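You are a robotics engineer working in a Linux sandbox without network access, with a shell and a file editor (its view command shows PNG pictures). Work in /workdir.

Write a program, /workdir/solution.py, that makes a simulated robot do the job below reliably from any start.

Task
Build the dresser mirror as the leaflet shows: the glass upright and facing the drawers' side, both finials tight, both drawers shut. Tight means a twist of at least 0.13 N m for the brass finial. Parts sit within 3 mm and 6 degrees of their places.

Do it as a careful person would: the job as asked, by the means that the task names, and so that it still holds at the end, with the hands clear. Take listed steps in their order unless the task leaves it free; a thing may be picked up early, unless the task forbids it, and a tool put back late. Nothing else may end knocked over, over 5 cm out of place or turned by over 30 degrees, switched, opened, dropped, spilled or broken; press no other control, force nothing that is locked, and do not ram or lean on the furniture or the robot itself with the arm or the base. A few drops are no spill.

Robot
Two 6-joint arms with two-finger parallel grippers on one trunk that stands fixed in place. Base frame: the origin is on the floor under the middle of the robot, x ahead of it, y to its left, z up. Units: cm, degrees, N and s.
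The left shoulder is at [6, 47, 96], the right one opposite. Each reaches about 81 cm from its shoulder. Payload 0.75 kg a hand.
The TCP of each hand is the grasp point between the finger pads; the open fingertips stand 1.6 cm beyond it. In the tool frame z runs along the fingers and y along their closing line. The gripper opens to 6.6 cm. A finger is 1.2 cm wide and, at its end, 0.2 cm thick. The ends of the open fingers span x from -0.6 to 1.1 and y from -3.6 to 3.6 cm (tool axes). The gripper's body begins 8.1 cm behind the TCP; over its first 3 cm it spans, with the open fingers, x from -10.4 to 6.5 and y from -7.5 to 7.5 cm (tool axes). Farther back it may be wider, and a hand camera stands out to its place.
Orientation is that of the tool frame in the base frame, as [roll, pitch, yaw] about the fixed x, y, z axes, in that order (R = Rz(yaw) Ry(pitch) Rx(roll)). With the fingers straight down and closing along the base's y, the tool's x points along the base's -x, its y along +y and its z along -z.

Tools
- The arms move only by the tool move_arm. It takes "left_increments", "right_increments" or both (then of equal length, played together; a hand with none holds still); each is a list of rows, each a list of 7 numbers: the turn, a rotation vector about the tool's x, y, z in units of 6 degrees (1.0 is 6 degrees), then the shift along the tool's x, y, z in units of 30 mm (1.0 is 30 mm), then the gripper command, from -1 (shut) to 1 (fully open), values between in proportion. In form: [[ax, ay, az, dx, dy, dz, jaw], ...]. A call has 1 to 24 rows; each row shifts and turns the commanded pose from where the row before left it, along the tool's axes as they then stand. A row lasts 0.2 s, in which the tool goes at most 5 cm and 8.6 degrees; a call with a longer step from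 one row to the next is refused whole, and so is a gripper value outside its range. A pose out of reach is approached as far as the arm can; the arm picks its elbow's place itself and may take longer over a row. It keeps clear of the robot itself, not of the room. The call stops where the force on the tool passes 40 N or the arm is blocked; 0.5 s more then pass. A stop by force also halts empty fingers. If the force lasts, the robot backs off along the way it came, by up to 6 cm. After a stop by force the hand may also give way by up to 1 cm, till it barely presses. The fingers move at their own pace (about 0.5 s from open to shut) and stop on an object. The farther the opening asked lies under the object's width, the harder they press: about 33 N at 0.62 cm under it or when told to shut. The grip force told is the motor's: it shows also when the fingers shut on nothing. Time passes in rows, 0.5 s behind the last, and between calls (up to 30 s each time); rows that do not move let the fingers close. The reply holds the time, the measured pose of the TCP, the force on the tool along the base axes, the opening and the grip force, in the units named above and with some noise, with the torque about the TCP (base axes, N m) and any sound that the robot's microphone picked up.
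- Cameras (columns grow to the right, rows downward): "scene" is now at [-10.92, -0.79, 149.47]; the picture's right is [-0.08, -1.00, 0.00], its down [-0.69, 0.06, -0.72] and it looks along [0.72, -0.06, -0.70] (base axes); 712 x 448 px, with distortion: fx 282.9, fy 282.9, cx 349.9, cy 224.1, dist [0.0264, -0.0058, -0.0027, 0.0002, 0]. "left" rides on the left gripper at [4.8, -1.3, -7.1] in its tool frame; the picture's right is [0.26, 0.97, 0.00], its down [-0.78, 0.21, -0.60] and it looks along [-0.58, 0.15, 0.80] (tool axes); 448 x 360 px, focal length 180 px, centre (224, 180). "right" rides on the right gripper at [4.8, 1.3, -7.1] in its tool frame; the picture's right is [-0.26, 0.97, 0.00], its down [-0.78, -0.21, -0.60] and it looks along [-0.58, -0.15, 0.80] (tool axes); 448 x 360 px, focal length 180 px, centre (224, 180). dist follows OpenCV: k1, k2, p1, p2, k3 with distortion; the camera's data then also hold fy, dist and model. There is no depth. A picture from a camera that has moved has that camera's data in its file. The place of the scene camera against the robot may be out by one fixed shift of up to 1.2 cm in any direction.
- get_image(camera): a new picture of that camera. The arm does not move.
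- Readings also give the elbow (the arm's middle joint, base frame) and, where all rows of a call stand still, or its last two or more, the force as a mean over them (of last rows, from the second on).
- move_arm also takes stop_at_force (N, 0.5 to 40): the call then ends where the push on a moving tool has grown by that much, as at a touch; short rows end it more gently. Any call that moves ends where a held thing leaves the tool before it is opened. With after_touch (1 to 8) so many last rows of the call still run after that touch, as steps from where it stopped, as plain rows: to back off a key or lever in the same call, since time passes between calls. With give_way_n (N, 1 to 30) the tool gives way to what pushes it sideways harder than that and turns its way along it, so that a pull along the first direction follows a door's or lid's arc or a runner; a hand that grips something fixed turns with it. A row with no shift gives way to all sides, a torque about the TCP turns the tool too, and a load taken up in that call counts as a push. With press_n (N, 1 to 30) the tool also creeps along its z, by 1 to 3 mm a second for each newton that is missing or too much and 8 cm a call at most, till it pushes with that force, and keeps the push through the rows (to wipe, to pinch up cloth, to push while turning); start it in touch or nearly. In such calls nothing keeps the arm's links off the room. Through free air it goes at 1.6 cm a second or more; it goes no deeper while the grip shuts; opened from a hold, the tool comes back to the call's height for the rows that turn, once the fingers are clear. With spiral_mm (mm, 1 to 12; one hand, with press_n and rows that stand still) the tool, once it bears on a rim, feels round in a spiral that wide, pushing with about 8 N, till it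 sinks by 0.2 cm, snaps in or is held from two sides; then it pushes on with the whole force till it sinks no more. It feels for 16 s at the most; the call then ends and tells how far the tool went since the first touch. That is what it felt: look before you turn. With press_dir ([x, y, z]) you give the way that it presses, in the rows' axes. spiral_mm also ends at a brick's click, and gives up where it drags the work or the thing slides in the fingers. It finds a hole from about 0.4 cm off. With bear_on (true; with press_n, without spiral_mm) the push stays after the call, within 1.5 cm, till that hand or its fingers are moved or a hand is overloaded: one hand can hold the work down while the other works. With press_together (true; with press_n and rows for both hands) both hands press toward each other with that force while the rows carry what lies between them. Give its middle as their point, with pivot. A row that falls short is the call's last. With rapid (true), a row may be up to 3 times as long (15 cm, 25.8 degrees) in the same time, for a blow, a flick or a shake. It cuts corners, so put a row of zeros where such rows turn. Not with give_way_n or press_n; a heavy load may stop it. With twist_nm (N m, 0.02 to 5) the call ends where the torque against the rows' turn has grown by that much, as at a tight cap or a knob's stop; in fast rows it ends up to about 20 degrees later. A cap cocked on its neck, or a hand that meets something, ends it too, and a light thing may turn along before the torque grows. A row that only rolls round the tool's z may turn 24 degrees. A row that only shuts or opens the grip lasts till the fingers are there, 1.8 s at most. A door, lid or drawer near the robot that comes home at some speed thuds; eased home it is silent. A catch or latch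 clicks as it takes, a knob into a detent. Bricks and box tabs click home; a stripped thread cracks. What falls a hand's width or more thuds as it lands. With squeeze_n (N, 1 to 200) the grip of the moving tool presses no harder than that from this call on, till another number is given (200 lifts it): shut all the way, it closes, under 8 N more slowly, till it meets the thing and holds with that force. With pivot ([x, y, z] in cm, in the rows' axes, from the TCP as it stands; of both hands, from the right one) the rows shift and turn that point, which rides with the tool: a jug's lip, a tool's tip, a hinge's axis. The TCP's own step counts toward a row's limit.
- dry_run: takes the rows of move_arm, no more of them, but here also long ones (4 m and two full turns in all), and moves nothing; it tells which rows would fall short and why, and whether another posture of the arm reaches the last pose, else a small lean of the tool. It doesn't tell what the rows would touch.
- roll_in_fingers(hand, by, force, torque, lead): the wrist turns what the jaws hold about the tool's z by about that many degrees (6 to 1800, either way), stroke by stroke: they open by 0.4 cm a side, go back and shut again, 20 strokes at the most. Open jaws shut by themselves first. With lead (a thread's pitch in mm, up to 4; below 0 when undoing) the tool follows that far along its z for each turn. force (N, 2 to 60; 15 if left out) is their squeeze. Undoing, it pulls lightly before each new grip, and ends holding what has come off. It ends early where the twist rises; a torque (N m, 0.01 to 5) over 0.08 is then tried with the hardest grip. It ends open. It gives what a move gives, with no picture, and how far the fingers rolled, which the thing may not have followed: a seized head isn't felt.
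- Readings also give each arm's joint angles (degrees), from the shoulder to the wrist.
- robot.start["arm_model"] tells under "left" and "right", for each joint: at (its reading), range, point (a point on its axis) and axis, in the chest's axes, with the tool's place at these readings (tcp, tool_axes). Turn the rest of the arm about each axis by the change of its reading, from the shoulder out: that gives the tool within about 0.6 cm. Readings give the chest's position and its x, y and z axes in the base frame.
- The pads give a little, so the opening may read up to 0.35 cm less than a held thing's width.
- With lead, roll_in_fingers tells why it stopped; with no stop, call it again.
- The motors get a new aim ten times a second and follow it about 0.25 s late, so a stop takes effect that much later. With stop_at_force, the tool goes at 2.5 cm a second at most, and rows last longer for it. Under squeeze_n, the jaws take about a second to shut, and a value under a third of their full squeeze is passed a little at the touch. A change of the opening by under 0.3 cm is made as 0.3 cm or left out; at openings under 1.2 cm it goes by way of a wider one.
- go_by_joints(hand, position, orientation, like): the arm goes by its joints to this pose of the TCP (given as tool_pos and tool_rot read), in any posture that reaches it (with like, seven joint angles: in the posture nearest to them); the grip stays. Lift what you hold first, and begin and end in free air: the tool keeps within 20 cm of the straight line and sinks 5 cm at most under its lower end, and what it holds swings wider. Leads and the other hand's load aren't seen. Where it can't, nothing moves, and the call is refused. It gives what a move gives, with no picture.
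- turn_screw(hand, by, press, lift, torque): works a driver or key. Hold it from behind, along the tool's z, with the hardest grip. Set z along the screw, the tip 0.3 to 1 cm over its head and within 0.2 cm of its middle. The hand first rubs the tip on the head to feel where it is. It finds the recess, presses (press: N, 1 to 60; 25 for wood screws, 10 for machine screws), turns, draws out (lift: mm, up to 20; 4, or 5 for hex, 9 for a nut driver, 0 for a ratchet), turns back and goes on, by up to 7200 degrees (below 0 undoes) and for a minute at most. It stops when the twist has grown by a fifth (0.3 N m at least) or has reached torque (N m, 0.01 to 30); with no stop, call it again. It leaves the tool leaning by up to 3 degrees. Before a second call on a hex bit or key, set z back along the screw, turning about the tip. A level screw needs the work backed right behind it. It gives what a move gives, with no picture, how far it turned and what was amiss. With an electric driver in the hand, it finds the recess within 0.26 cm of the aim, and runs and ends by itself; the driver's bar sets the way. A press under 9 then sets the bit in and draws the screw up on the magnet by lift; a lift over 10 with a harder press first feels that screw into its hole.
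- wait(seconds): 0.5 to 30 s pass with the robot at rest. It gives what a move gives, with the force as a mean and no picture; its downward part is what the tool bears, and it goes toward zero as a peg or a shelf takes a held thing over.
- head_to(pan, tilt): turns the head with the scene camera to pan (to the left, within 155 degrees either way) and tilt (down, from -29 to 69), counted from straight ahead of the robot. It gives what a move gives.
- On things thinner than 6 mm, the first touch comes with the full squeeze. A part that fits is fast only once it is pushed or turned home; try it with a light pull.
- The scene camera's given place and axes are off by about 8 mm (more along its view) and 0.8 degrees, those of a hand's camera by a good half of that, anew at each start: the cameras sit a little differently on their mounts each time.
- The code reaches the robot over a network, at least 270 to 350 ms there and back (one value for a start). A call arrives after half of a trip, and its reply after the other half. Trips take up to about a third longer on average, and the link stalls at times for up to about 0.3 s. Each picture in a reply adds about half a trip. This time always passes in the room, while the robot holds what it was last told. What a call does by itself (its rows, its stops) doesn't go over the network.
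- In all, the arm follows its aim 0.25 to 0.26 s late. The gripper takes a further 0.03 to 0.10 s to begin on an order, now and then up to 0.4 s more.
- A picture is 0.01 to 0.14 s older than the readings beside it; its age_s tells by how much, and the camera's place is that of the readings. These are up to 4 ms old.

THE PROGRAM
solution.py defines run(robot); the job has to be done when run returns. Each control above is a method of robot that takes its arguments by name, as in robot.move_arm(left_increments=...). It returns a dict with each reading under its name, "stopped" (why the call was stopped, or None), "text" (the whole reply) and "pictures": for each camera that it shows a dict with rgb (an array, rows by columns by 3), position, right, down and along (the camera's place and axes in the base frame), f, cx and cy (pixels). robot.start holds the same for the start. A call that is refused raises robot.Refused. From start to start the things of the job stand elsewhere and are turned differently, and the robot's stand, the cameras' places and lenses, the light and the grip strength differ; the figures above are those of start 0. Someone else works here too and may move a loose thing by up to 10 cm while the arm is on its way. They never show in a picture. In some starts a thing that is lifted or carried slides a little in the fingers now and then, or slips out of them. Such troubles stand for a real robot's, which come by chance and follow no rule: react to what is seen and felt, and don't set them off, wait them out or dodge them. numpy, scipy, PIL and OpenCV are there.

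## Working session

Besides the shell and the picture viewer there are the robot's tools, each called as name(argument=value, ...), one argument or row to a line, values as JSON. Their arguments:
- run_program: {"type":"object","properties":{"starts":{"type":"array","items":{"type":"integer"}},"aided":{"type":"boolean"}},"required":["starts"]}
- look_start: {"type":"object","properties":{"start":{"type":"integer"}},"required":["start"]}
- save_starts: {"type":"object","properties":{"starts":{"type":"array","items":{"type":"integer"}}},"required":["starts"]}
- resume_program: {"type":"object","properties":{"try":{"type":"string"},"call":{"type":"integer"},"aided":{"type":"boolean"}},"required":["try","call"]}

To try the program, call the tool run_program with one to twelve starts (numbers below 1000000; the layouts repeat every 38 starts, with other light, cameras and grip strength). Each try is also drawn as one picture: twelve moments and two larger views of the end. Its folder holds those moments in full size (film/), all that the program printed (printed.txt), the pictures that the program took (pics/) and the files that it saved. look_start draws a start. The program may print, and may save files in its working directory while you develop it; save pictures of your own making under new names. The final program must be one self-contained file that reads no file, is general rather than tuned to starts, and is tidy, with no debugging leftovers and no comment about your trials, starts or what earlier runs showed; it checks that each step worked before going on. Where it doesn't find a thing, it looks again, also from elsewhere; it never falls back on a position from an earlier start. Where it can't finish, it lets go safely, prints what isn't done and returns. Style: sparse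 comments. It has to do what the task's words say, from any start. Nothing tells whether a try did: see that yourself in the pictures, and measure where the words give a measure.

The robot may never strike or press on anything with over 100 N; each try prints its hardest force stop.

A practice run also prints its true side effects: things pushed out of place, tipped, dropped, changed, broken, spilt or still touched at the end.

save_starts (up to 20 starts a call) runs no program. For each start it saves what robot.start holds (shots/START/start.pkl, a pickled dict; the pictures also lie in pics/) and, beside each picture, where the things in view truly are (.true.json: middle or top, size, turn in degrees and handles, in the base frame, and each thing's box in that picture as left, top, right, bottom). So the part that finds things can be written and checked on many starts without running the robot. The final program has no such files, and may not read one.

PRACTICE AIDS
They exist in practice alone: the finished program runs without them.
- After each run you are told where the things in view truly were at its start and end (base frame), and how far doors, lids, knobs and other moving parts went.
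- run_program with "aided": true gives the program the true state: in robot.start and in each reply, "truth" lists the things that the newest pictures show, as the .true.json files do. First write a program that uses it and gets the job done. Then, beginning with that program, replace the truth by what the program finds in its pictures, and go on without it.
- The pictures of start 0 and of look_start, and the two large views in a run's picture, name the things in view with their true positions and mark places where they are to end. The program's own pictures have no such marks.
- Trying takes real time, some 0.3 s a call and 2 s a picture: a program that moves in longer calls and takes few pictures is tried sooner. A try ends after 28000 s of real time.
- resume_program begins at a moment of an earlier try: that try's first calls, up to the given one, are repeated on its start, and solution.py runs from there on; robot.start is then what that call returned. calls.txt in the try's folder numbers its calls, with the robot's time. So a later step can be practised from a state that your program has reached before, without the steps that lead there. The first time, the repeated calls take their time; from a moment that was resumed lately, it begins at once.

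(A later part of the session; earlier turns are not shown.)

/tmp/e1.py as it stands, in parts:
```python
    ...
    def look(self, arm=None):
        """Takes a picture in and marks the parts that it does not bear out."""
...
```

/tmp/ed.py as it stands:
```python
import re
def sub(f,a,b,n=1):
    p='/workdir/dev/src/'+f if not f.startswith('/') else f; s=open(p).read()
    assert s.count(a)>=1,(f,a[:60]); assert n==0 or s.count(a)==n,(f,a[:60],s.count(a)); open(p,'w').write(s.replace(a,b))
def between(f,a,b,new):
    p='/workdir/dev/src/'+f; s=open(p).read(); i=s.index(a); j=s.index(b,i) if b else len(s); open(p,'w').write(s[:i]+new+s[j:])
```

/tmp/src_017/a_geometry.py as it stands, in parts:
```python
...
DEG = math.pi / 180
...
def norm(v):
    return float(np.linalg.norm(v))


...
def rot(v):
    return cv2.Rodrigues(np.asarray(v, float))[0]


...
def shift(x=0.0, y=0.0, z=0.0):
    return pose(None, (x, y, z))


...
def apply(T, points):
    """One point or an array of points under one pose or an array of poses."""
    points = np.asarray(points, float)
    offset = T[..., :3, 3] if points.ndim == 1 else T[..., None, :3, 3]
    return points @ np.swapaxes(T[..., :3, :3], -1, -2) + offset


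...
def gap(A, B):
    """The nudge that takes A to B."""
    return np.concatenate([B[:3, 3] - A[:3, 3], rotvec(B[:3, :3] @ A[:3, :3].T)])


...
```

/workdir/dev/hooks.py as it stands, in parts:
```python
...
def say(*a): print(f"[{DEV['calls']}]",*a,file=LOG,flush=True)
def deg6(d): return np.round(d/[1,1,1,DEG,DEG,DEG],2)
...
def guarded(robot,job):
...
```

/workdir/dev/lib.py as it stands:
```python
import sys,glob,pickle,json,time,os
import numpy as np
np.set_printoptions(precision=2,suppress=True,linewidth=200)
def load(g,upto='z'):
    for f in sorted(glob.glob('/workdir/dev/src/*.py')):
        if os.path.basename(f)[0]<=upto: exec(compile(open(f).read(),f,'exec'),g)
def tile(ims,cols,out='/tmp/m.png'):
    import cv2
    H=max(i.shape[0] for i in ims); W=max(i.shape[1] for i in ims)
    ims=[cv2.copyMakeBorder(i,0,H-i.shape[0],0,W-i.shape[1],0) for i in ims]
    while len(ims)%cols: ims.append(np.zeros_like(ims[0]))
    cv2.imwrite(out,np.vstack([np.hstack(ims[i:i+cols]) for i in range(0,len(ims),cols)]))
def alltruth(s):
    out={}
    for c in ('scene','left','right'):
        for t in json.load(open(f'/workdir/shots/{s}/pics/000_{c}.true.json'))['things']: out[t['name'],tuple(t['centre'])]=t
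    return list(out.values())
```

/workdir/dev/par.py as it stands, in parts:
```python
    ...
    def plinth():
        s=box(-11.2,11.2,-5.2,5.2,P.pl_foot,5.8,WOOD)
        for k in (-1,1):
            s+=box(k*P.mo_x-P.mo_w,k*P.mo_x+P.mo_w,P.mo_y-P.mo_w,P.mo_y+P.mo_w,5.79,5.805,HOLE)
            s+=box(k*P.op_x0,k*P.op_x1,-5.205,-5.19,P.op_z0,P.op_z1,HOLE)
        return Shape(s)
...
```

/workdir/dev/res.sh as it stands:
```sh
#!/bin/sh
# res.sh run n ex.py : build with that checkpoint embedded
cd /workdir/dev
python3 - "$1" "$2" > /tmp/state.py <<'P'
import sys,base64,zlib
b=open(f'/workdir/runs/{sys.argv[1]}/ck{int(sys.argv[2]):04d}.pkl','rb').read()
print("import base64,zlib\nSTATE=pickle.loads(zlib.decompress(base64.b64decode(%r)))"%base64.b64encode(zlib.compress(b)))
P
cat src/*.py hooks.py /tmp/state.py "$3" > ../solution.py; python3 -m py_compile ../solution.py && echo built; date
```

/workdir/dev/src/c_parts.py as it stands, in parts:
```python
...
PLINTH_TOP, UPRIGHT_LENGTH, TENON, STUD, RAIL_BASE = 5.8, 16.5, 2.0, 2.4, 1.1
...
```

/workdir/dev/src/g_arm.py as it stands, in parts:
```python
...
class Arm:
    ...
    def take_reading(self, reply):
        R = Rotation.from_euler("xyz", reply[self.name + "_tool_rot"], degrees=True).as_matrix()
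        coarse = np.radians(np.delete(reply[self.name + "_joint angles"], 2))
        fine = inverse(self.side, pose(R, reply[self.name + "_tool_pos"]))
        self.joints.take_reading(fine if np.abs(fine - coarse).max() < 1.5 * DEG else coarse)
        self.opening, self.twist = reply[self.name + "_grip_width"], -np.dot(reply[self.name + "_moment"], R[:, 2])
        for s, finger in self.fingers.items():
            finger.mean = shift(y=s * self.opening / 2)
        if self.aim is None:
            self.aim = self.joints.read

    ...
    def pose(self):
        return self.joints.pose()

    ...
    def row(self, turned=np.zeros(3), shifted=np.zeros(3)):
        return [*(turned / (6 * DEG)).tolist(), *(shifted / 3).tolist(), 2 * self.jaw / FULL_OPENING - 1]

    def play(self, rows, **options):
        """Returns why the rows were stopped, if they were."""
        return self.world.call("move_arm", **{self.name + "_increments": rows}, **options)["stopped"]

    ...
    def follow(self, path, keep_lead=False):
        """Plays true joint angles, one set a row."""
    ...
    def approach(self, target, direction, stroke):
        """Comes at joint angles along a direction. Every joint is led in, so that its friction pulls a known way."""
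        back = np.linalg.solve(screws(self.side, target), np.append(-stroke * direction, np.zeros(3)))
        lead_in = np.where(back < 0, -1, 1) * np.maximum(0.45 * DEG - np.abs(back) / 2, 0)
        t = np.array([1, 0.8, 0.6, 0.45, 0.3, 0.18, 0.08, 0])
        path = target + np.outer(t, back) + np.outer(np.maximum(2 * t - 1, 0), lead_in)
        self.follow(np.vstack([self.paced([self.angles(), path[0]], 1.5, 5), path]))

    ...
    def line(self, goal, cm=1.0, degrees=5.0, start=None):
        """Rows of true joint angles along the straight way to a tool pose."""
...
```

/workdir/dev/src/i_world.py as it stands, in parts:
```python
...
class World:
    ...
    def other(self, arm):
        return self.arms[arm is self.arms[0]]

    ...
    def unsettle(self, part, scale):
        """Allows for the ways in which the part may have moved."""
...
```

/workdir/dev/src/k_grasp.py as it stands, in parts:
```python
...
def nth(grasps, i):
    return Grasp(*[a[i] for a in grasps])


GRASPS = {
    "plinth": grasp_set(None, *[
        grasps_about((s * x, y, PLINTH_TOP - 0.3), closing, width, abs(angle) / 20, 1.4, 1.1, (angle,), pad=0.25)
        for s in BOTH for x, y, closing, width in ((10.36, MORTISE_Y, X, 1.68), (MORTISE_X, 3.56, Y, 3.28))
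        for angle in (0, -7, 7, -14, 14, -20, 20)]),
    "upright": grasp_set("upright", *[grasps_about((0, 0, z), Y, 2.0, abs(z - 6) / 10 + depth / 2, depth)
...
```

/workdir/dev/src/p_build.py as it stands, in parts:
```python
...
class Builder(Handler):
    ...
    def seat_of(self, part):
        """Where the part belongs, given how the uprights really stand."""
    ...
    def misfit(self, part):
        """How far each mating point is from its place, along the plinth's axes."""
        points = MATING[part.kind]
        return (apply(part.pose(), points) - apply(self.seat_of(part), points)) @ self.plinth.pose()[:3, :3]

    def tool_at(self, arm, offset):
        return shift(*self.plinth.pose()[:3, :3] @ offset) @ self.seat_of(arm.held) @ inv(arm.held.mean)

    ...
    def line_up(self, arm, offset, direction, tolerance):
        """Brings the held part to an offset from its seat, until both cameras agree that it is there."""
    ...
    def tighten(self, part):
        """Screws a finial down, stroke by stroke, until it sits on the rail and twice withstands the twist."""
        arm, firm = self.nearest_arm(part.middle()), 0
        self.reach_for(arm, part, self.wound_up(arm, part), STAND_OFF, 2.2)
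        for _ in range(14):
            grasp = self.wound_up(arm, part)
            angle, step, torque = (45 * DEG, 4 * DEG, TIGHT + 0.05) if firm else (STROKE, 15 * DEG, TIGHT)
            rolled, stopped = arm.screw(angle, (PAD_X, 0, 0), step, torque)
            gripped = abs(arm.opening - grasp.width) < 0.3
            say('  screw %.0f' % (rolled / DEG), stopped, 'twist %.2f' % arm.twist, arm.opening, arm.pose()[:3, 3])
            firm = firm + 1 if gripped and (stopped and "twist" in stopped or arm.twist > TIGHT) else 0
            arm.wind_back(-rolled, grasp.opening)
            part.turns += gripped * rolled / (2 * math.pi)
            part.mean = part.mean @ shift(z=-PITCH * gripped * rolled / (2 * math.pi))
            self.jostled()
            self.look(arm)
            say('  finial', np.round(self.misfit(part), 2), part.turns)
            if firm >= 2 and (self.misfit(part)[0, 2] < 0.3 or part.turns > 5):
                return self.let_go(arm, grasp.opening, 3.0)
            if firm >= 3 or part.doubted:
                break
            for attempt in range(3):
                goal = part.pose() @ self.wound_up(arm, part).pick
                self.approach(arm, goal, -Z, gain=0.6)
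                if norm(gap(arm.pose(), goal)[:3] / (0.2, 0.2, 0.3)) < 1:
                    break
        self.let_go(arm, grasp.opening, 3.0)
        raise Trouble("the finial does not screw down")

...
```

```bash
cd /workdir/dev; python3 - <<'P'
import pickle,glob
for f in sorted(glob.glob('/workdir/runs/019_start7/l0*.pkl')):
    n=int(f[-8:-4])
    if 300<=n<=400 or n>760:
        d=pickle.load(open(f,'rb')); t=[t for t in d['truth'] if 'finial' in t['name'] and t['centre'][2]>95]
        p=[t for t in d['truth'] if 'plinth' in t['name']]
        print(n,[(x['centre'],x['yaw'],x['tilt']) for x in t],[(x['centre'],x['yaw']) for x in p])
print(t)
P
./lg 019_start7 336 350 "CHECKPOINT" 220
```

```text
300 [([40.0, -7.5, 100.8], -97.0, 0)] [([38.5, 1.2, 77.8], -89.0)]
305 [([40.0, -7.5, 100.8], -97.0, 0)] [([38.5, 1.2, 77.8], -89.0)]
307 [([40.0, -7.5, 100.8], -97.0, 0)] [([38.5, 1.2, 77.8], -89.0)]
311 [([40.0, -7.6, 100.8], -56.0, 0)] [([38.5, 1.2, 77.8], -89.0)]
316 [([39.9, -7.6, 100.7], -15.0, 0)] [([38.5, 1.2, 77.8], -89.0)]
321 [([39.9, -7.6, 100.6], 26.0, 0)] [([38.5, 1.2, 77.8], -89.0)]
326 [([39.9, -7.6, 100.5], 66.0, 0)] [([38.5, 1.2, 77.8], -89.0)]
331 [([39.9, -7.6, 100.4], 106.0, 0)] [([38.5, 1.2, 77.8], -89.0)]
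336 [([39.9, -7.6, 100.3], 147.0, 0)] [([38.5, 1.2, 77.8], -89.0)]
341 [([40.0, -7.6, 100.2], -120.0, 0)] [([38.5, 1.2, 77.8], -89.0)]
346 [([39.9, -7.6, 100.2], -123.0, 0)] [([38.5, 1.2, 77.8], -89.0)]
351 [([40.0, -7.5, 100.2], -124.0, 0)] [([38.5, 1.2, 77.8], -89.0)]
356 [([39.9, -7.6, 100.2], -125.0, 0)] [([38.5, 1.2, 77.8], -89.0)]
361 [([39.7, -7.6, 100.2], -125.0, 0)] [([38.4, 1.2, 77.8], -90.0)]
366 [([39.7, -7.6, 100.2], -126.0, 0)] [([38.4, 1.2, 77.8], -90.0)]
371 [([39.7, -7.6, 100.2], -126.0, 0)] [([38.4, 1.2, 77.8], -90.0)]
376 [([39.7, -7.6, 100.2], -125.0, 0)] [([38.4, 1.2, 77.8], -90.0)]
383 [([39.7, -7.6, 100.2], -125.0, 0)] [([38.4, 1.2, 77.8], -90.0)]
385 [([39.7, -7.6, 100.2], -125.0, 0)] [([38.4, 1.2, 77.8], -90.0)]
389 [([39.7, -7.6, 100.2], -125.0, 0)] [([38.4, 1.2, 77.8], -90.0)]
394 [([39.7, -7.6, 100.2], -126.0, 0)] [([38.4, 1.2, 77.8], -90.0)]
399 [([39.7, -7.6, 100.2], -126.0, 0)] [([38.4, 1.2, 77.8], -90.0)]
761 [([39.3, -7.5, 100.2], -127.0, 0)] [([38.2, 1.3, 77.8], -91.0)]
766 [([39.3, -7.5, 100.2], -127.0, 0)] [([38.2, 1.3, 77.8], -91.0)]
774 [([39.3, -7.5, 100.2], -127.0, 0)] [([38.2, 1.3, 77.8], -91.0)]
[{'name': 'brass finial', 'centre': [39.3, -7.5, 100.2], 'size': [2.4, 2.4, 3.7], 'yaw': -127.0, 'tilt': 0, 'foot_top_z': [98.4, 102.1]}]
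[336] look right boa:0.92/104 pli:0.94/69 mir:0.59/202 upr:0.98/57 upr:0.84/22 rai:0.85/160 dra:0.76/101 fin:0.87/81 fin:0.99/49  pli err[-0.2  0.4  0.2] t0
[336]   finial [[0.   0.05 0.14]] 5.32174102129367
[338]   mv r 12 at [ 39.4  -7.2 101.1] miss [-0.01  0.03 -0.    0.09 -0.02 -0.2 ] F [12.0, 14.5, 5.0] w 4.77
[339] move_arm  | stopped in row 21 (right hand): the torque grew by the amount asked; the commanded pose is now the measured one 
[339]   screw 270 stopped in row 21 (right hand): the torque grew by the amount asked; the commanded pose is now the measured one twist -0.17 2.26 [ 39.7   -7.25 101.82]
[341] look right boa:0.92/104 pli:0.93/67 mir:0.60/203 upr:0.98/61 upr:0.83/21 rai:0.84/166 dra:0.68/84 fin:0.88/79 fin:0.99/51  pli err[-0.3  0.4  0.2] t0
[341]   finial [[0.01 0.07 0.03]] 6.0727741979775836
[343]   mv r 12 at [ 39.4  -7.2 101. ] miss [-0.04  0.04 -0.06 -0.04  0.07 -0.01] F [8.8, 9.1, 0.5] w 4.77
[344] move_arm  | stopped in row 4 (right hand): the torque grew by the amount asked; the commanded pose is now the measured one 
[344]   screw 6 stopped in row 4 (right hand): the torque grew by the amount asked; the commanded pose is now the measured one twist -0.27 2.29 [ 39.45  -7.27 101.07]
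[346] look right boa:0.89/104 pli:0.98/73 mir:0.64/211 upr:0.98/57 upr:0.82/23 rai:0.89/154 dra:0.68/79 fin:0.90/80 fin:0.99/50  pli err[-0.3  0.4  0.2] t0
[346]   finial [[-0.    0.05  0.02]] 6.0905610165637185
[348]   mv r 12 at [ 39.4  -7.2 101. ] miss [ 0.01  0.07 -0.03 -0.13  0.08  0.25] F [12.7, 15.4, 4.8] w 4.79
[349] move_arm  | stopped in row 4 (right hand): the torque grew by the amount asked; the commanded pose is now the measured one 
[349]   screw 9 stopped in row 4 (right hand): the torque grew by the amount asked; the commanded pose is now the measured one twist -0.21 2.28 [ 39.48  -7.3  101.01]
```

```bash
cd /workdir/dev; ./lg 018_start2 140 260 " look \|  mv " 170 | head -70
```

```text
[144]   near [-0.16  0.1   0.01]
[145]   reached [0.02 0.1  0.01]
[146]   jaw l 0.0 -> 1.92 33.0 [42.78 31.45 77.31]
[149]   sits [ 0.01 -0.02 -0.02] Support(share=np.float64(0.9883645765998706), amount=np.float64(154.7), merit=np.float32(163.20457))
[152]   sits [ 0.01 -0.02 -0.01] Support(share=np.float64(0.9716312056737588), amount=np.float64(155.1), merit=np.float32(133.94487))
[157]   lined [[-0.12, 0.08, -0.21]]
[158]   lined [[0.16, 0.02, 0.13]]
[159]   lined [[-0.04, -0.07, 0.04]]
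[160]   lined [[0.07, 0.15, 0.15]]
[161]   lined [[0.1, 0.06, 0.1]]
[162]   lined [[0.08, 0.04, 0.09]]
[163]   lined [[-0.0, 0.04, 0.01]]
[163] CHECKPOINT lined 408.7
[164]   felt [[0.27, 0.13, 1.92]]
[166]   misfit [[0.18, 0.09, 1.94]]
[173]   lined [[0.06, -0.17, -0.1]]
[174]   lined [[0.0, 0.07, -0.01]]
[175]   lined [[0.03, 0.0, 0.03]]
[175] CHECKPOINT lined 439.5
[176]   felt [[0.19, 0.08, 1.98]]
[178]   misfit [[0.04, 0.05, 2.02]]
[185]   lined [[-0.2, -0.02, -0.33]]
[186]   lined [[0.06, 0.02, 0.07]]
[187]   lined [[-0.04, 0.04, -0.1]]
[187] CHECKPOINT lined 468.7
[188]   felt [[0.15, -0.01, 1.64]]
[190]   misfit [[0.19, 0.04, 1.88]]
[194]   lined [[0.14, -0.02, -0.05]]
[195]   lined [[-0.11, 0.04, 0.09]]
[196]   lined [[0.02, 0.09, -0.04]]
[197]   lined [[-0.02, -0.03, -0.12]]
[197] CHECKPOINT lined 490.9
[198]   felt [[0.19, 0.17, 1.88]]
[200]   misfit [[0.09, 0.14, 1.92]]
[204]   lined [[-0.14, -0.02, -0.35]]
[205]   lined [[0.1, 0.06, 0.02]]
[206]   lined [[-0.01, -0.08, 0.11]]
[207]   lined [[-0.06, 0.08, 0.01]]
[208]   lined [[-0.12, -0.03, -0.07]]
[209]   lined [[-0.01, -0.01, -0.03]]
[209] CHECKPOINT lined 520.7
[210]   felt [[0.22, -0.15, 1.81]]
[212]   misfit [[0.15, -0.17, 1.91]]
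[219]   lined [[-0.18, -0.01, -0.12]]
[220]   lined [[-0.07, 0.01, -0.1]]
[221]   lined [[-0.07, 0.03, -0.05]]
[222]   lined [[0.09, -0.02, 0.08]]
[223]   lined [[-0.07, 0.1, -0.03]]
[224]   lined [[0.01, 0.09, 0.02]]
[225]   lined [[0.05, 0.06, -0.01]]
[225] CHECKPOINT lined 563.6
[226]   felt [[0.31, 0.1, 1.95]]
[228]   misfit [[0.08, 0.07, 1.98]]
[232]   lined [[0.0, -0.09, -0.06]]
[233]   lined [[-0.03, 0.03, -0.04]]
[233] CHECKPOINT lined 579.0
[234]   felt [[0.17, 0.05, 1.86]]
[236]   misfit [[0.29, 0.14, 1.97]]
[236] TROUBLE the upright does not go into its place
[242]   jaw l 4.4 -> 4.42 0.0 [48.79 12.8  76.58]
[249] find plinth True [(317, 0.94), (315, 0.92), (255, 0.89)] [38.76  0.28 77.82]  pli err[-0.  -0.6  0. ] t0 1.4s
[249] CHECKPOINT step None
[249] plan upright left 144 cost 8.8 take 1.8 spot [55.79 18.74 75.92]
[253]   near [-0.07  0.    0.09]
[254]   reached [-0.08  0.08  0.02]
[255]   jaw l 0.0 -> 1.92 32.5 [48.72 12.17 76.92]
[258]   sits [ 0.03 -0.02 -0.06] Support(share=np.float64(0.9210134128166916), amount=np.float64(134.2), merit=np.float32(107.80689))
```

```bash
cd /workdir/dev; cat > /tmp/e.py <<'P'
exec(open('/tmp/ed.py').read())
sub('g_arm.py','''-np.dot(reply[self.name + "_moment"], R[:, 2])''','''np.dot(reply[self.name + "_moment"], R[:, 2])''')
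sub('p_build.py','''"twist" in stopped''','''"torque" in stopped''')
P
python3 /tmp/e.py
cat > ex11.py <<'P'
def job(w):
    arm=[a for a in w.arms if a.held][0]; part=arm.held; arm.adrift=False
    for k,off in enumerate([(0,0),(0.15,0),(-0.15,0),(0,0.15),(0,-0.15),(0.2,0.2),(-0.2,-0.2)]):
        start=np.array([*off,2.35])
        if k:
            arm.follow(arm.line(w.tool_at(arm,start+Z)))
            w.line_up(arm,start,-Z,np.array([.1,.1,.3]))
        t=DEV.get('reply',{}).get('clock',0)
        s=arm.play([arm.row()]*3,press_n=8,spiral_mm=3,press_dir=list(arm.pose()[:3,:3].T@-Z)); arm.adrift=True
        say('  felt',np.round(w.misfit(part),2),s,DEV['reply']['clock']-t,DEV['reply']['left_contact_force'])
        w.unsettle(w.plinth,.3); w.unsettle(part,.7); w.look(w.other(arm)); w.look(arm)
        say('  misfit',np.round(w.misfit(part),2),deg6(gap(w.seat_of(part),part.pose())),[(t['centre'],t['yaw']) for t in DEV['truth'] if 'plinth' in t['name']])
def run(robot): guarded(robot,job)
P
./res.sh 018_start2 163 ex11.py
```

```text
built
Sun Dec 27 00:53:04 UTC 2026
```

resume_program(
  try="018_start2",
  call=163,
  aided=true,
)

```text
start 2: the program ran to its end; ended at 613 s after 63 calls; force stops 0; side effects: mr upright1 is still touched; picture: runs/020_start2/film.png
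truly, at the start (base frame, cm): mirror plinth middle [52.0, 5.0, 77.8], turned -90.0 degrees; mirror upright middle [36.5, 29.4, 76.8], turned -57.0 degrees; trinket drawer middle [58.9, 27.2, 76.7], turned -121.0 degrees; mirror upright middle [42.5, 29.4, 76.8], turned -57.0 degrees; trinket drawer middle [34.3, -2.2, 76.7], turned 60.0 degrees; framed mirror middle [58.5, -20.0, 82.0], turned -90.0 degrees; crest rail middle [47.9, -18.6, 76.7], turned 89.0 degrees; brass finial middle [31.9, -18.8, 76.1], turned 33.0 degrees; brass finial middle [32.4, -13.3, 76.1], turned -37.0 degrees; mirror project board middle [47.0, 5.0, 75.2], turned -90.0 degrees
truly, at the end (base frame, cm): mirror plinth middle [38.8, 0.8, 77.8], turned -88.0 degrees; mirror upright middle [39.7, 9.7, 89.1], turned -90.0 degrees; trinket drawer middle [58.9, 27.2, 76.7], turned -121.0 degrees; mirror upright middle [40.3, -8.0, 91.1], turned 94.0 degrees; trinket drawer middle [39.0, 58.1, 75.8], turned -131.0 degrees; framed mirror middle [58.5, -20.0, 82.0], turned -90.0 degrees; crest rail middle [47.2, -51.2, 75.8], turned 106.0 degrees; brass finial middle [32.1, -19.0, 76.1], turned -39.0 degrees; brass finial middle [52.6, -26.3, 76.7], turned -105.0 degrees; mirror project board middle [47.0, 5.0, 75.2], turned -90.0 degrees
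```

```bash
cd /workdir/dev; ./lg 020_start2 140 260 " look \|  mv " 330 | head -70
```

```text
[164] move_arm  | the left tool went since the first touch: [0.05, 0.15, -1.88] stopped in row 3 (left hand): it sank and bears again, or is held from two sides; the commanded pose is now the measured one 
[164]   felt [[0.32 0.15 0.08]] stopped in row 3 (left hand): it sank and bears again, or is held from two sides; the commanded pose is now the measured one 413.5 [0.8, -0.9, 0.3]
[166]   misfit [[0.02 0.04 0.08]] [ 0.06 -0.01  0.08 -0.29  0.55  0.64] [([38.8, 0.9, 77.8], -88.0)]
[171]   lined [[-0.18, -0.23, -0.21]]
[172]   lined [[-0.05, -0.07, -0.04]]
[173] move_arm  | the left tool went since the first touch: [0.12, 0.13, -0.32] 
[173]   felt [[0.49 0.12 1.66]] None 17.599999999999966 [3.2, -2.6, 11.9]
[175]   misfit [[0.4  0.05 2.  ]] [ 0.07 -0.35  2.   -1.5   0.35  4.06] [([38.8, 0.9, 77.8], -88.0)]
[180]   lined [[0.07, -0.05, -0.04]]
[181]   lined [[-0.06, -0.03, -0.08]]
[182] move_arm  | the left tool went since the first touch: [0.07, 0.06, -1.91] stopped in row 3 (left hand): it sank and bears again, or is held from two sides; the commanded pose is now the measured one 
[182]   felt [[0.24 0.05 0.01]] stopped in row 3 (left hand): it sank and bears again, or is held from two sides; the commanded pose is now the measured one 5.300000000000011 [1.0, -1.9, 0.7]
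[184]   misfit [[-0.34 -0.13 -0.02]] [-0.12  0.32 -0.02  0.46  0.63  0.96] [([38.8, 0.9, 77.8], -88.0)]
[189]   lined [[0.07, 0.08, 0.1]]
[190]   lined [[0.14, 0.04, 0.02]]
[191]   lined [[-0.08, -0.04, 0.05]]
[192] move_arm  | the left tool went since the first touch: [-0.2, 0.26, -0.41] 
[192]   felt [[0.01 0.14 1.63]] None 17.80000000000001 [-2.1, 1.2, 9.4]
[194]   misfit [[-0.16  0.24  2.04]] [ 0.19  0.2   2.04 -1.06 -1.53  1.67] [([38.8, 0.9, 77.8], -88.0)]
[199]   lined [[0.09, -0.0, -0.16]]
[200]   lined [[0.07, -0.06, 0.1]]
[201]   lined [[-0.04, 0.02, -0.12]]
[202] move_arm  | the left tool went since the first touch: [0.02, 0.18, -0.32] 
[202]   felt [[0.16 0.04 1.69]] None 17.800000000000068 [1.5, -1.9, 9.8]
[204]   misfit [[0.33 0.01 2.01]] [ 0.02 -0.25  2.   -2.19  0.03  3.58] [([38.8, 0.9, 77.8], -88.0)]
[209]   lined [[-0.18, -0.08, -0.23]]
[210]   lined [[0.12, 0.03, 0.01]]
[211]   lined [[-0.09, -0.03, 0.1]]
[212]   lined [[0.04, 0.11, 0.02]]
[213]   lined [[0.01, -0.04, -0.04]]
[214] move_arm  | the left tool went since the first touch: [-0.13, 0.31, -0.33] 
[214]   felt [[0.33 0.34 1.63]] None 17.799999999999955 [7.7, -8.4, 10.5]
[216]   misfit [[0.27 0.36 2.04]] [ 0.34 -0.22  2.04 -1.5  -0.85  2.41] [([38.8, 0.9, 77.8], -88.0)]
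[221]   lined [[-0.1, -0.04, -0.27]]
[222]   lined [[0.16, 0.02, 0.2]]
[223]   lined [[0.03, 0.02, 0.06]]
[224] move_arm  | the left tool went since the first touch: [0.04, -0.04, -0.24] 
[224]   felt [[ 0.21 -0.04  1.81]] None 17.799999999999955 [-4.9, 9.7, 9.7]
[226]   misfit [[ 0.47 -0.01  2.02]] [-0.   -0.4   2.02 -2.24 -0.17  2.35] [([38.8, 0.8, 77.8], -88.0)]
[226] CHECKPOINT end None
[226] cpu 15.977904029999998
```

```bash
cd /workdir/dev; cat > ex11.py <<'P'
def job(w):
    arm=[a for a in w.arms if a.held][0]; part=arm.held; arm.adrift=False
    R=w.plinth.pose()[:3,:3]
    def tool(offset,c,deg):
        T=w.tool_at(arm,offset); tip=apply(T@part.mean,(0,0,-TENON))
        return shift(*tip)@pose(rot(R@np.cross(Z,[*c,0])*deg*DEG))@shift(*-tip)@T
    for k,(c,err) in enumerate([((1,1),(0,0)),((1,1),(0.1,0.1)),((1,1),(-0.15,0.1)),((1,-1),(0,0)),((-1,1),(0,0)),((-1,-1),(0,0)),((1,1),(-0.15,-0.15)),((1,-1),(0.1,0.1))]):
        c=np.array(c); err=np.array(err)
        at=lambda a,z:np.array([*(a*c+err),z])
        arm.follow(arm.line(w.tool_at(arm,(0,0,3.3))))
        start=at(-.25,2.5)
        for attempt in range(4):
            w.approach(arm,tool(start,c,5),-Z,gain=2/(attempt+2.5))
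            if not attempt: w.look(w.other(arm))
            say('  lined',np.round(w.misfit(part)-start,2))
            if norm((w.misfit(part)[0]-start)/(.15,.15,.3))<1: break
        poses=[tool(start,c,5),tool(at(-.25,1.75),c,5),tool(at(.35,1.5),c,5),tool(at(.2,1.1),c,0)]
        for a,b in zip(poses,poses[1:]):
            arm.follow(arm.line(b,.2,1.5,start=a),keep_lead=a is poses[0]); say('   felt',np.round(w.misfit(part),2))
        w.unsettle(w.plinth,.5); w.unsettle(part,.7); w.look(w.other(arm))
        say('  misfit',c,err,np.round(w.misfit(part),2),deg6(gap(w.seat_of(part),part.pose())),[(t['centre'],t['yaw']) for t in DEV['truth'] if 'plinth' in t['name']])
def run(robot): guarded(robot,job)
P
./res.sh 018_start2 163 ex11.py
```

```text
built
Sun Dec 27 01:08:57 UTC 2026
```

resume_program(
  try="018_start2",
  call=163,
  aided=true,
)

```text
start 2: the program ran to its end; ended at 492 s after 35 calls; force stops 0; side effects: mr upright1 is still touched; picture: runs/021_start2/film.png
truly, at the start (base frame, cm): mirror plinth middle [52.0, 5.0, 77.8], turned -90.0 degrees; mirror upright middle [36.5, 29.4, 76.8], turned -57.0 degrees; trinket drawer middle [58.9, 27.2, 76.7], turned -121.0 degrees; mirror upright middle [42.5, 29.4, 76.8], turned -57.0 degrees; trinket drawer middle [34.3, -2.2, 76.7], turned 60.0 degrees; framed mirror middle [58.5, -20.0, 82.0], turned -90.0 degrees; crest rail middle [47.9, -18.6, 76.7], turned 89.0 degrees; brass finial middle [31.9, -18.8, 76.1], turned 33.0 degrees; brass finial middle [32.4, -13.3, 76.1], turned -37.0 degrees; mirror project board middle [47.0, 5.0, 75.2], turned -90.0 degrees
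truly, at the end (base frame, cm): mirror plinth middle [38.8, 0.9, 77.8], turned -88.0 degrees; mirror upright middle [39.7, 9.7, 89.1], turned -90.0 degrees; trinket drawer middle [58.9, 27.2, 76.7], turned -121.0 degrees; mirror upright middle [40.4, -8.3, 92.5], turned 91.0 degrees; trinket drawer middle [39.0, 58.1, 75.8], turned -131.0 degrees; framed mirror middle [58.5, -20.0, 82.0], turned -90.0 degrees; crest rail middle [47.2, -51.2, 75.8], turned 106.0 degrees; brass finial middle [32.1, -19.0, 76.1], turned -39.0 degrees; brass finial middle [52.6, -26.3, 76.7], turned -105.0 degrees; mirror project board middle [47.0, 5.0, 75.2], turned -90.0 degrees
line 1553, in approach
    q = self.angles_for(arm, T)
  File "solution.py", line 1542, in angles_for
    raise Trouble(f"the {arm.name} arm has no room")
<run_path>.Trouble: the left arm has no room
```

```bash
cd /workdir/dev; ./lg 021_start2 140 300 " look \|  mv " 330 | head -70
```

```text
[166]   lined [[-0.06 -0.14 -0.17]]
[167]   lined [[ 0.14 -0.06  0.11]]
[168]   lined [[-0.01 -0.05 -0.11]]
[169]    felt [[-0.19 -0.12  1.78]]
[170]    felt [[0.44 0.13 1.61]]
[171]    felt [[0.42 0.18 1.28]]
[172]   misfit [1 1] [0 0] [[-0.25 -0.08  1.21]] [-0.04  0.14  1.21  2.83  1.12  0.29] [([38.8, 0.9, 77.8], -88.0)]
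[175]   lined [[ 0.15  0.03 -0.06]]
[176]   lined [[-0.03 -0.18  0.09]]
[177]   lined [[ 0.05 -0.12  0.16]]
[178]   lined [[-0.01  0.12  0.07]]
[179]    felt [[-0.02 -0.1   1.82]]
[180]    felt [[0.43 0.05 1.59]]
[181]    felt [[0.44 0.11 1.24]]
[182]   misfit [1 1] [0.1 0.1] [[-0.29 -0.11  1.22]] [-0.08  0.16  1.21  3.39  0.81  0.21] [([38.8, 0.9, 77.8], -88.0)]
[185]   lined [[ 0.14 -0.06  0.05]]
[186]   lined [[ 0.05 -0.07  0.1 ]]
[187]    felt [[-0.38 -0.23  1.96]]
[188]    felt [[0.31 0.02 1.61]]
[189]    felt [[0.25 0.06 1.24]]
[190]   misfit [1 1] [-0.15  0.1 ] [[-0.4  -0.15  1.21]] [-0.12  0.29  1.21  3.01  1.15  0.23] [([38.8, 0.9, 77.8], -88.0)]
[193]   lined [[ 0.03  0.04 -0.08]]
[194]    felt [[-0.09  0.12  2.03]]
[195]    felt [[ 0.42 -0.04  1.97]]
[196]    felt [[ 0.75 -0.16  2.02]]
[197]   misfit [ 1 -1] [0 0] [[-0.26  0.1   2.02]] [ 0.06  0.14  2.02  3.42 -1.06  0.34] [([38.8, 0.9, 77.8], -88.0)]
[198] Traceback (most recent call last):
[198] CHECKPOINT end 492.3
[198] cpu 6.4450171869999995
```

```bash
cd /workdir/dev; cat sheet.py | head -30; ls ../runs/020_start2/ | grep "^o" | tr '\n' ' '; python3 sheet.py 020_start2 2 0.75 183,184,165,166
```

```text
import sys,glob,cv2
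from lib import *
# sheet.py run_dir cols scale [first [last]] | list
d=sys.argv[1]; cols=int(sys.argv[2]); sc=float(sys.argv[3]); fs=sorted(glob.glob(f'/workdir/runs/{d}/o*.jpg'))
num=lambda f:int(f[-8:-4])
a=sys.argv[4:]
if len(a)==1 and ',' in a[0]: fs=[f for f in fs if str(num(f)) in a[0].split(',')]
elif a: fs=[f for f in fs if num(f)>=int(a[0]) and (len(a)<2 or num(f)<=int(a[1]))]
ims=[]
for f in fs[:24]:
    im=cv2.imread(f)
    if im.shape[1]>1000:
        lab=im[:28,:200].copy(); im=cv2.resize(im[230:710,380:977],(896,720)); im[:28,:200]=lab
    ims.append(cv2.resize(im,None,fx=sc,fy=sc,interpolation=cv2.INTER_AREA))
tile(ims,cols); print([num(f) for f in fs])
o0165.jpg o0166.jpg o0170.jpg o0171.jpg o0174.jpg o0175.jpg o0179.jpg o0180.jpg o0183.jpg o0184.jpg o0188.jpg o0189.jpg o0193.jpg o0194.jpg o0198.jpg o0199.jpg o0203.jpg o0204.jpg o0208.jpg o0209.jpg o0215.jpg o0216.jpg o0220.jpg o0221.jpg o0225.jpg o0226.jpg [165, 166, 183, 184]
```

View /tmp/m.png

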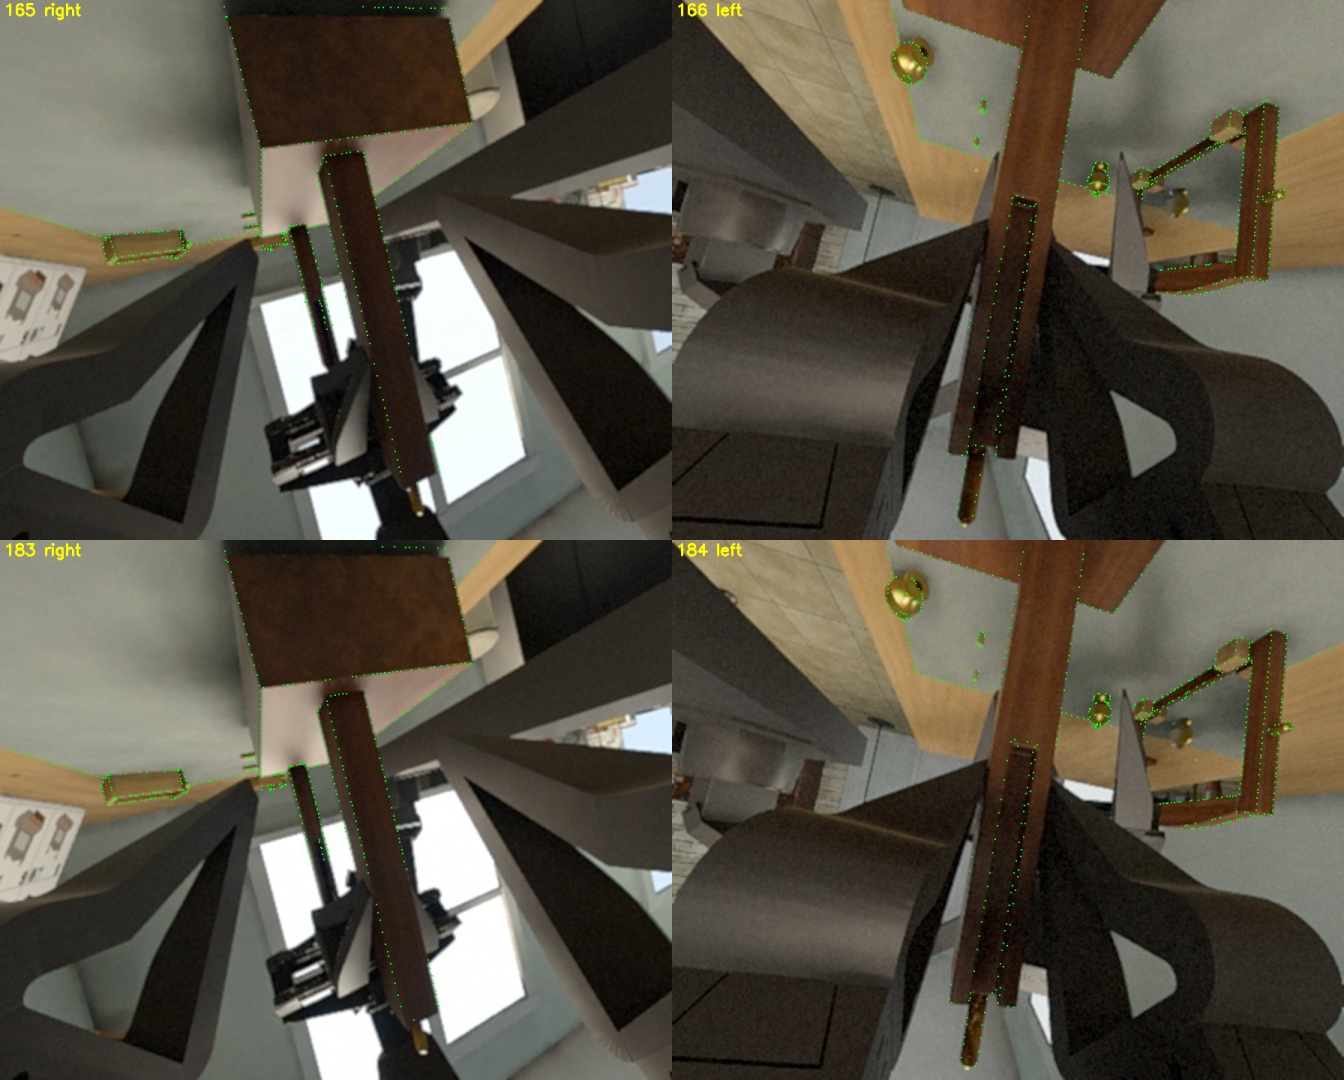

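```bash
cd /workdir/dev; ./lg 018_start20 14 45 "CHECKPOINT" 200 | cut -c1-190 | grep -v "look head" | head -40; echo; ./lg 018_start20 205 222 " look " 200
```

```text
[14]   mv r 14 at [ 32.2 -49.3 108.8] miss [ 0.22 -0.06  0.18 -0.09 -0.25 -0.2 ] F [6.7, 0.5, 2.7] w 6.6
[16]   mv l 28 at [41.  15.4 82.7] miss [-0.02  0.01 -0.04  0.12  0.07  0.15] F [-7.3, 6.4, 1.3] w 2.19
[17] look left boa:0.91/97 pli:0.95/266 dra:0.81/218 fin:0.94/75 fin:0.83/43  pli err[ 0.5 -0.3  0. ] t0
[18]   mv l 12 at [41.2 15.  80. ] miss [ 0.04 -0.01  0.05 -0.09 -0.11 -0.14] F [0.6, -0.4, 3.1] w 2.19
[19] look left boa:0.93/90 pli:0.93/182 dra:0.79/216 fin:0.90/80 fin:1.00/41  pli err[ 0.5 -0.3  0. ] t0
[19]   near [ 0.01  0.   -0.01]
[20]   mv l 6 at [41.1 15.1 77.6] miss [-0.13  0.13 -0.15  0.3   0.06  0.2 ] F [-3.3, 2.3, 3.2] w 2.19
[20]   reached [ 0.1  -0.15  0.16]
[21]   jaw l 0.0 -> 0.29 32.8 [41.14 15.14 77.6 ]
[23]   mv l 5 at [41.1 15.2 81.3] miss [-0.08  0.01 -0.25  0.32  0.27  0.07] F [1.5, -0.8, -6.5] w 0.29
[24] look left boa:1.00/11 pli:0.98/250 dra:0.74/157  dra err[ 0.5 -0.2 -0.4] t2 pli err[ 0.5 -0.3  0. ] t0
[24]   sits [-0.16 -0.1  -0.07] Support(share=np.float64(0.7379134860050891), amount=np.float64(157.2), merit=np.float32(59.756355))
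[25]   mv l 22 at [40.9 64.4 81.2] miss [ 0.12  0.    0.18  0.06 -0.11 -0.04] F [7.8, 1.6, -2.4] w 0.29
[26] look left boa:0.83/55 upr:0.93/24 dra:0.52/12 dra:0.77/164  dra err[ 0.6 -0.1 -0.3] t1 pli err[ 0.6 -0.2  0. ] t0
[27]   mv l 12 at [40.8 64.5 78. ] miss [-0.04  0.01  0.16  0.21  0.01  0.02] F [1.2, 0.7, 3.6] w 0.29
[28]   mv l 5 at [40.9 64.3 77. ] miss [ 0.03 -0.15 -0.11 -0.35 -0.08 -0.08] F [0.8, 0.3, 4.3] w 0.29
[29]   jaw l 2.2 -> 2.17 0.0 [40.88 64.33 76.96]
[31]   mv l 6 at [40.7 64.2 81.7] miss [ 0.04 -0.07 -0.23 -0.16  0.16 -0.06] F [0.6, -0.6, -5.4] w 2.17
[32] look left boa:0.91/45 upr:0.72/40 dra:0.77/217  pli err[ 0.6 -0.2  0. ] t0
[32] plan finial right 11 cost 5.8 take 0.6 spot [ 54.55 -32.16  75.12]
[33]   mv l 11 at [ 32.   49.4 108.6] miss [ 0.06  0.11 -0.09 -0.03  0.03  0.13] F [2.9, 0.7, -2.8] w 2.17
[34]   mv r 16 at [39.3 -9.9 82.1] miss [-0.07 -0.17 -0.08  0.   -0.18  0.15] F [-6.1, -6.9, 1.7] w 4.6
[35] look right boa:0.95/249 mir:0.92/273 rai:0.99/185 fin:0.86/116 fin:0.91/56  pli err[ 0.6 -0.1 -0. ] t0
[36]   mv r 12 at [39.4 -9.8 79.3] miss [-0.06 -0.09  0.   -0.17  0.01  0.15] F [-2.5, -1.5, 1.5] w 4.6
[37] look right boa:0.81/234 mir:0.85/218 rai:0.98/162 fin:0.94/130 fin:0.96/34  pli err[ 0.6 -0.1 -0.1] t0
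[37]   near [ 0.15 -0.1  -0.01]
[38]   mv r 6 at [39.5 -9.7 77. ] miss [ 0.04  0.02 -0.06  0.01 -0.15 -0.08] F [0.8, -0.2, 3.3] w 4.6
[38]   reached [-0.04  0.01  0.06]
[39]   jaw r 0.0 -> 2.26 32.9 [39.51 -9.68 76.96]
[41]   mv r 5 at [39.4 -9.7 80.7] miss [-0.08 -0.04 -0.26 -0.21  0.23 -0.15] F [1.2, 1.2, -5.7] w 2.26
[42] look right boa:0.86/181 mir:0.91/147 rai:0.98/102 fin:0.93/111 fin:0.95/63  fin err[ 0.6  0.1 -0.1] t90 pli err[ 0.6 -0.1 -0.1] t0
[42]   sits [-0.06  0.02 -0.09] Support(share=np.float64(0.9349005424954792), amount=np.float64(110.6), merit=np.float32(41.789806))
[43]   mv r 14 at [ 55.  -29.9  80. ] miss [ 0.02 -0.05 -0.15  0.09 -0.05 -0.01] F [2.2, 1.6, 2.4] w 2.26
[44] look right boa:0.91/121 pli:0.74/46 mir:0.78/143 rai:0.97/58 fin:0.96/115  fin err[ 0.3 -0.1 -0.1] t91 pli err[ 0.6 -0.1 -0. ] t0
[45]   mv r 12 at [ 54.9 -29.8  76.8] miss [-0.05  0.02 -0.1  -0.04  0.23 -0.14] F [0.4, 0.4, 2.4] w 2.26

[205]   released [-0.02  0.01  0.01  0.   -0.01 -0.08]
[205] CHECKPOINT step None
[205] plan mirror right 350 cost 2.5 take 2.5 direct
[206]   mv l 21 at [ 32.   49.2 108.5] miss [ 0.06 -0.05 -0.1   0.02 -0.06 -0.03] F [8.0, -0.6, 2.3] w 4.42
[207]   mv r 15 at [ 63.5 -16.6  90.9] miss [-0.01  0.05  0.21  0.06 -0.47 -0.12] F [2.8, 0.6, 2.5] w 4.09
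[209]   mv r 12 at [ 63.8 -14.3  89.3] miss [-0.   -0.01 -0.02  0.28  0.37  0.06] F [-14.7, -4.9, 2.7] w 4.09
[210]   near [-0.05 -0.01  0.05]
[211]   mv r 6 at [ 64.1 -12.4  88.1] miss [-0.01  0.05 -0.09 -0.35 -0.21 -0.21] F [-15.5, -5.9, 2.0] w 4.09
[211]   reached [-0.06 -0.02  0.09]
[212]   jaw r 0.0 -> 1.48 33.0 [ 64.02 -12.35  88.14]
[214]   mv r 5 at [ 63.5 -12.3  88.5] miss [-0.47 -0.   -3.6  -2.    1.27  1.17] F [8.3, 3.6, -14.9] w 1.43
[215]   sits [ 0.08  0.06 -0.11] Support(share=np.float64(0.8469945355191257), amount=np.float64(128.1), merit=np.float32(88.163666))
[216] move_arm  | stopped in row 4 (right hand): the force on the tool passed its limit at 40 N (the readings are from after the stop); the commanded pose is now the measured one 
[216] TROUBLE the right arm was stopped in row 4 (right hand): the force on the tool passed its limit at 40 N (the readings are from after the stop)
[218] move_arm  | stopped in row 4 (right hand): the force on the tool passed its limit at 40 N (the readings are from after the stop); the commanded pose is now the measured one 
[218] TROUBLE the right arm was stopped in row 4 (right hand): the force on the tool passed its limit at 40 N (the readings are from after the stop)
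[220] move_arm  | stopped in row 4 (right hand): the force on the tool passed its limit at 40 N (the readings are from after the stop); the commanded pose is now the measured one 
[220] TROUBLE the right arm was stopped in row 4 (right hand): the force on the tool passed its limit at 40 N (the readings are from after the stop)
[222] move_arm  | stopped in row 7 (right hand): the force on the tool passed its limit at 40 N (the readings are from after the stop); the commanded pose is now the measured one 
[222] TROUBLE the right arm was stopped in row 7 (right hand): the force on the tool passed its limit at 40 N (the readings are from after the stop)
```

```bash
cd /workdir/dev; grep -n "missed the plinth" ../runs/018_start20/log.txt; ./lg 018_start20 50 100 "CHECKPOINT\|  mv " 170 | grep -B12 -A0 "missed the plinth" | head -34; python3 - <<'P'
import sys; sys.path.insert(0,'/workdir/dev')
exec(''.join(open(f'/workdir/dev/src/{f}').read() for f in sorted(__import__('os').listdir('/workdir/dev/src')) if f.endswith('.py')))
np.set_printoptions(precision=2,suppress=True)
g=nth(GRASPS['mirror'],350); print(g.tool,g.pick,g.opening,g.cost)
for k in (0,5): g=nth(GRASPS['plinth'],k); print(g.tool,g.opening)
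P
```

```text
74:[60] TROUBLE the fingers missed the plinth
87:[70] TROUBLE the fingers missed the plinth
[50] look right boa:0.93/151 pli:0.71/128 mir:0.84/252 rai:0.96/124 fin:0.94/113  pli err[ 0.6 -0.1 -0. ] t0
[50] slide [ 0.05  5.05  0.   -0.  ] [ 14.  -11.5   0.    0. ] [] [('left', np.int64(1), 27)]
[53] look left boa:0.95/71 pli:1.00/121 upr:1.00/8 dra:0.79/106  pli err[ 0.6 -0.1 -0. ] t0
[55] look left boa:1.00/46 pli:0.99/88 dra:0.74/90  pli err[ 0.6 -0.1 -0. ] t0
[55]   near [-0.04 -0.01 -0.  ]
[56]   reached [ 0.1   0.08 -0.44]
[57]   jaw l 0.0 -> 0.0 25.4 [58.22 26.77 82.11]
[58]   jaw l 2.78 -> 2.81 0.0 [58.24 26.82 82.12]
[60] TROUBLE the fingers missed the plinth
[60] slide [ 0.05  5.04  0.   -0.  ] [ 14.  -11.5   0.    0. ] [] [('left', np.int64(0), 26)]
[63] look left boa:0.80/73 pli:0.99/117 dra:0.92/59  pli err[ 0.6 -0.1 -0. ] t0
[65] look left boa:0.98/50 pli:0.96/89 dra:0.76/55  pli err[ 0.6 -0.1 -0. ] t0
[65]   near [-0.04 -0.05 -0.14]
[66]   reached [ 0.08 -0.01 -0.36]
[67]   jaw l 0.0 -> 0.0 25.7 [57.84 26.89 82.05]
[68]   jaw l 2.78 -> 2.81 0.0 [57.82 26.84 82.06]
[70] TROUBLE the fingers missed the plinth
[[-0.5   0.   -0.87  3.93]
 [ 0.    1.    0.    0.  ]
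 [ 0.87  0.   -0.5  13.19]
 [ 0.    0.    0.    1.  ]] [[-0.5   0.12 -0.86  3.92]
 [ 0.    0.99  0.14 -0.13]
 [ 0.87  0.07 -0.5  13.19]
 [ 0.    0.    0.    1.  ]] 4.08 1.7428571428571429
[[  0.     1.     0.   -10.36]
 [  1.     0.     0.     0.95]
 [  0.     0.    -1.     6.9 ]
 [  0.     0.     0.     1.  ]] 2.7800000000000002
[[  0.    -1.     0.   -10.36]
 [ -0.99  -0.     0.12   1.28]
 [ -0.12  -0.    -0.99   6.92]
 [  0.     0.     0.     1.  ]] 2.7800000000000002
```

```bash
cd /workdir/dev; python3 sheet.py 018_start20 2 0.75 53,55,63,65;  ./lg 018_start20 51 82 "CHECKPOINT\| look" 170
```

```text
[53, 55, 63, 65]
[51]   mv r 14 at [ 32.  -49.3 108.7] miss [ 0.07  0.    0.   -0.1  -0.26  0.09] F [6.7, -1.1, 3.4] w 4.56
[52]   mv l 14 at [58.3 26.9 84.8] miss [ 0.06  0.11 -0.08  0.15 -0.13  0.06] F [-11.6, 5.1, 0.4] w 2.77
[54]   mv l 12 at [58.3 26.8 83. ] miss [ 0.04 -0.01 -0.   -0.06 -0.36 -0.09] F [1.3, -0.8, 3.6] w 2.77
[55]   near [-0.04 -0.01 -0.  ]
[56]   mv l 4 at [58.2 26.9 82.1] miss [-0.1   0.08  0.44  0.08  0.27  0.11] F [-8.0, 2.2, 8.9] w 2.77
[56]   reached [ 0.1   0.08 -0.44]
[57]   jaw l 0.0 -> 0.0 25.4 [58.22 26.77 82.11]
[58]   jaw l 2.78 -> 2.81 0.0 [58.24 26.82 82.12]
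[60]   mv l 3 at [58.3 26.8 83.3] miss [ 0.03 -0.   -0.08  0.09  0.11 -0.03] F [9.3, -4.5, -3.0] w 2.81
[60] TROUBLE the fingers missed the plinth
[60] slide [ 0.05  5.04  0.   -0.  ] [ 14.  -11.5   0.    0. ] [] [('left', np.int64(0), 26)]
[62]   mv l 28 at [57.7 26.8 84.9] miss [-0.06  0.    0.01 -0.    0.18  0.36] F [16.0, -6.5, -0.6] w 2.81
[64]   mv l 11 at [57.7 26.9 83.2] miss [-0.02  0.03  0.18 -0.    0.19  0.  ] F [1.5, 0.8, 3.0] w 2.81
[65]   near [-0.04 -0.05 -0.14]
[66]   mv l 4 at [57.8 26.8 82. ] miss [0.08 0.01 0.36 0.04 0.11 0.04] F [0.4, -0.3, 11.3] w 2.77
[66]   reached [ 0.08 -0.01 -0.36]
[67]   jaw l 0.0 -> 0.0 25.7 [57.84 26.89 82.05]
[68]   jaw l 2.78 -> 2.81 0.0 [57.82 26.84 82.06]
[70]   mv l 3 at [57.8 26.8 83.1] miss [-0.03  0.   -0.24  0.09  0.01 -0.02] F [7.3, -3.7, -4.2] w 2.81
[70] TROUBLE the fingers missed the plinth
[70] slide [0.01 5.05 0.   0.  ] [ 14.  -11.5   0.    0. ] [] [('left', np.int64(5), 26)]
[72]   mv l 30 at [57.6 26.8 84.8] miss [-0.01  0.01 -0.04  0.09 -0.2  -0.34] F [1.7, 0.1, 2.9] w 2.81
[74]   mv l 11 at [57.9 26.7 83. ] miss [-0.04 -0.01 -0.   -0.28 -0.05  0.  ] F [1.1, -0.9, 2.7] w 2.81
[75]   near [ 0.04 -0.02 -0.01]
[76]   mv l 4 at [58.1 26.9 81.6] miss [ 0.03  0.16 -0.04  0.51  0.07 -0.12] F [-5.6, 2.1, 4.2] w 2.81
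[76]   reached [-0.02  0.17  0.04]
[77]   jaw l 0.0 -> 1.63 33.6 [58.11 26.86 81.6 ]
[79]   mv l 11 at [50.9 25.6 81.6] miss [ 0.56  0.37  0.16 -0.17 -0.6   1.95] F [8.0, -1.6, -6.7] w 1.65
[81]   mv l 13 at [45.4 20.7 81.7] miss [ 0.72  0.91  0.17  0.46 -0.49  1.03] F [-5.2, 11.8, 5.6] w 1.63
```

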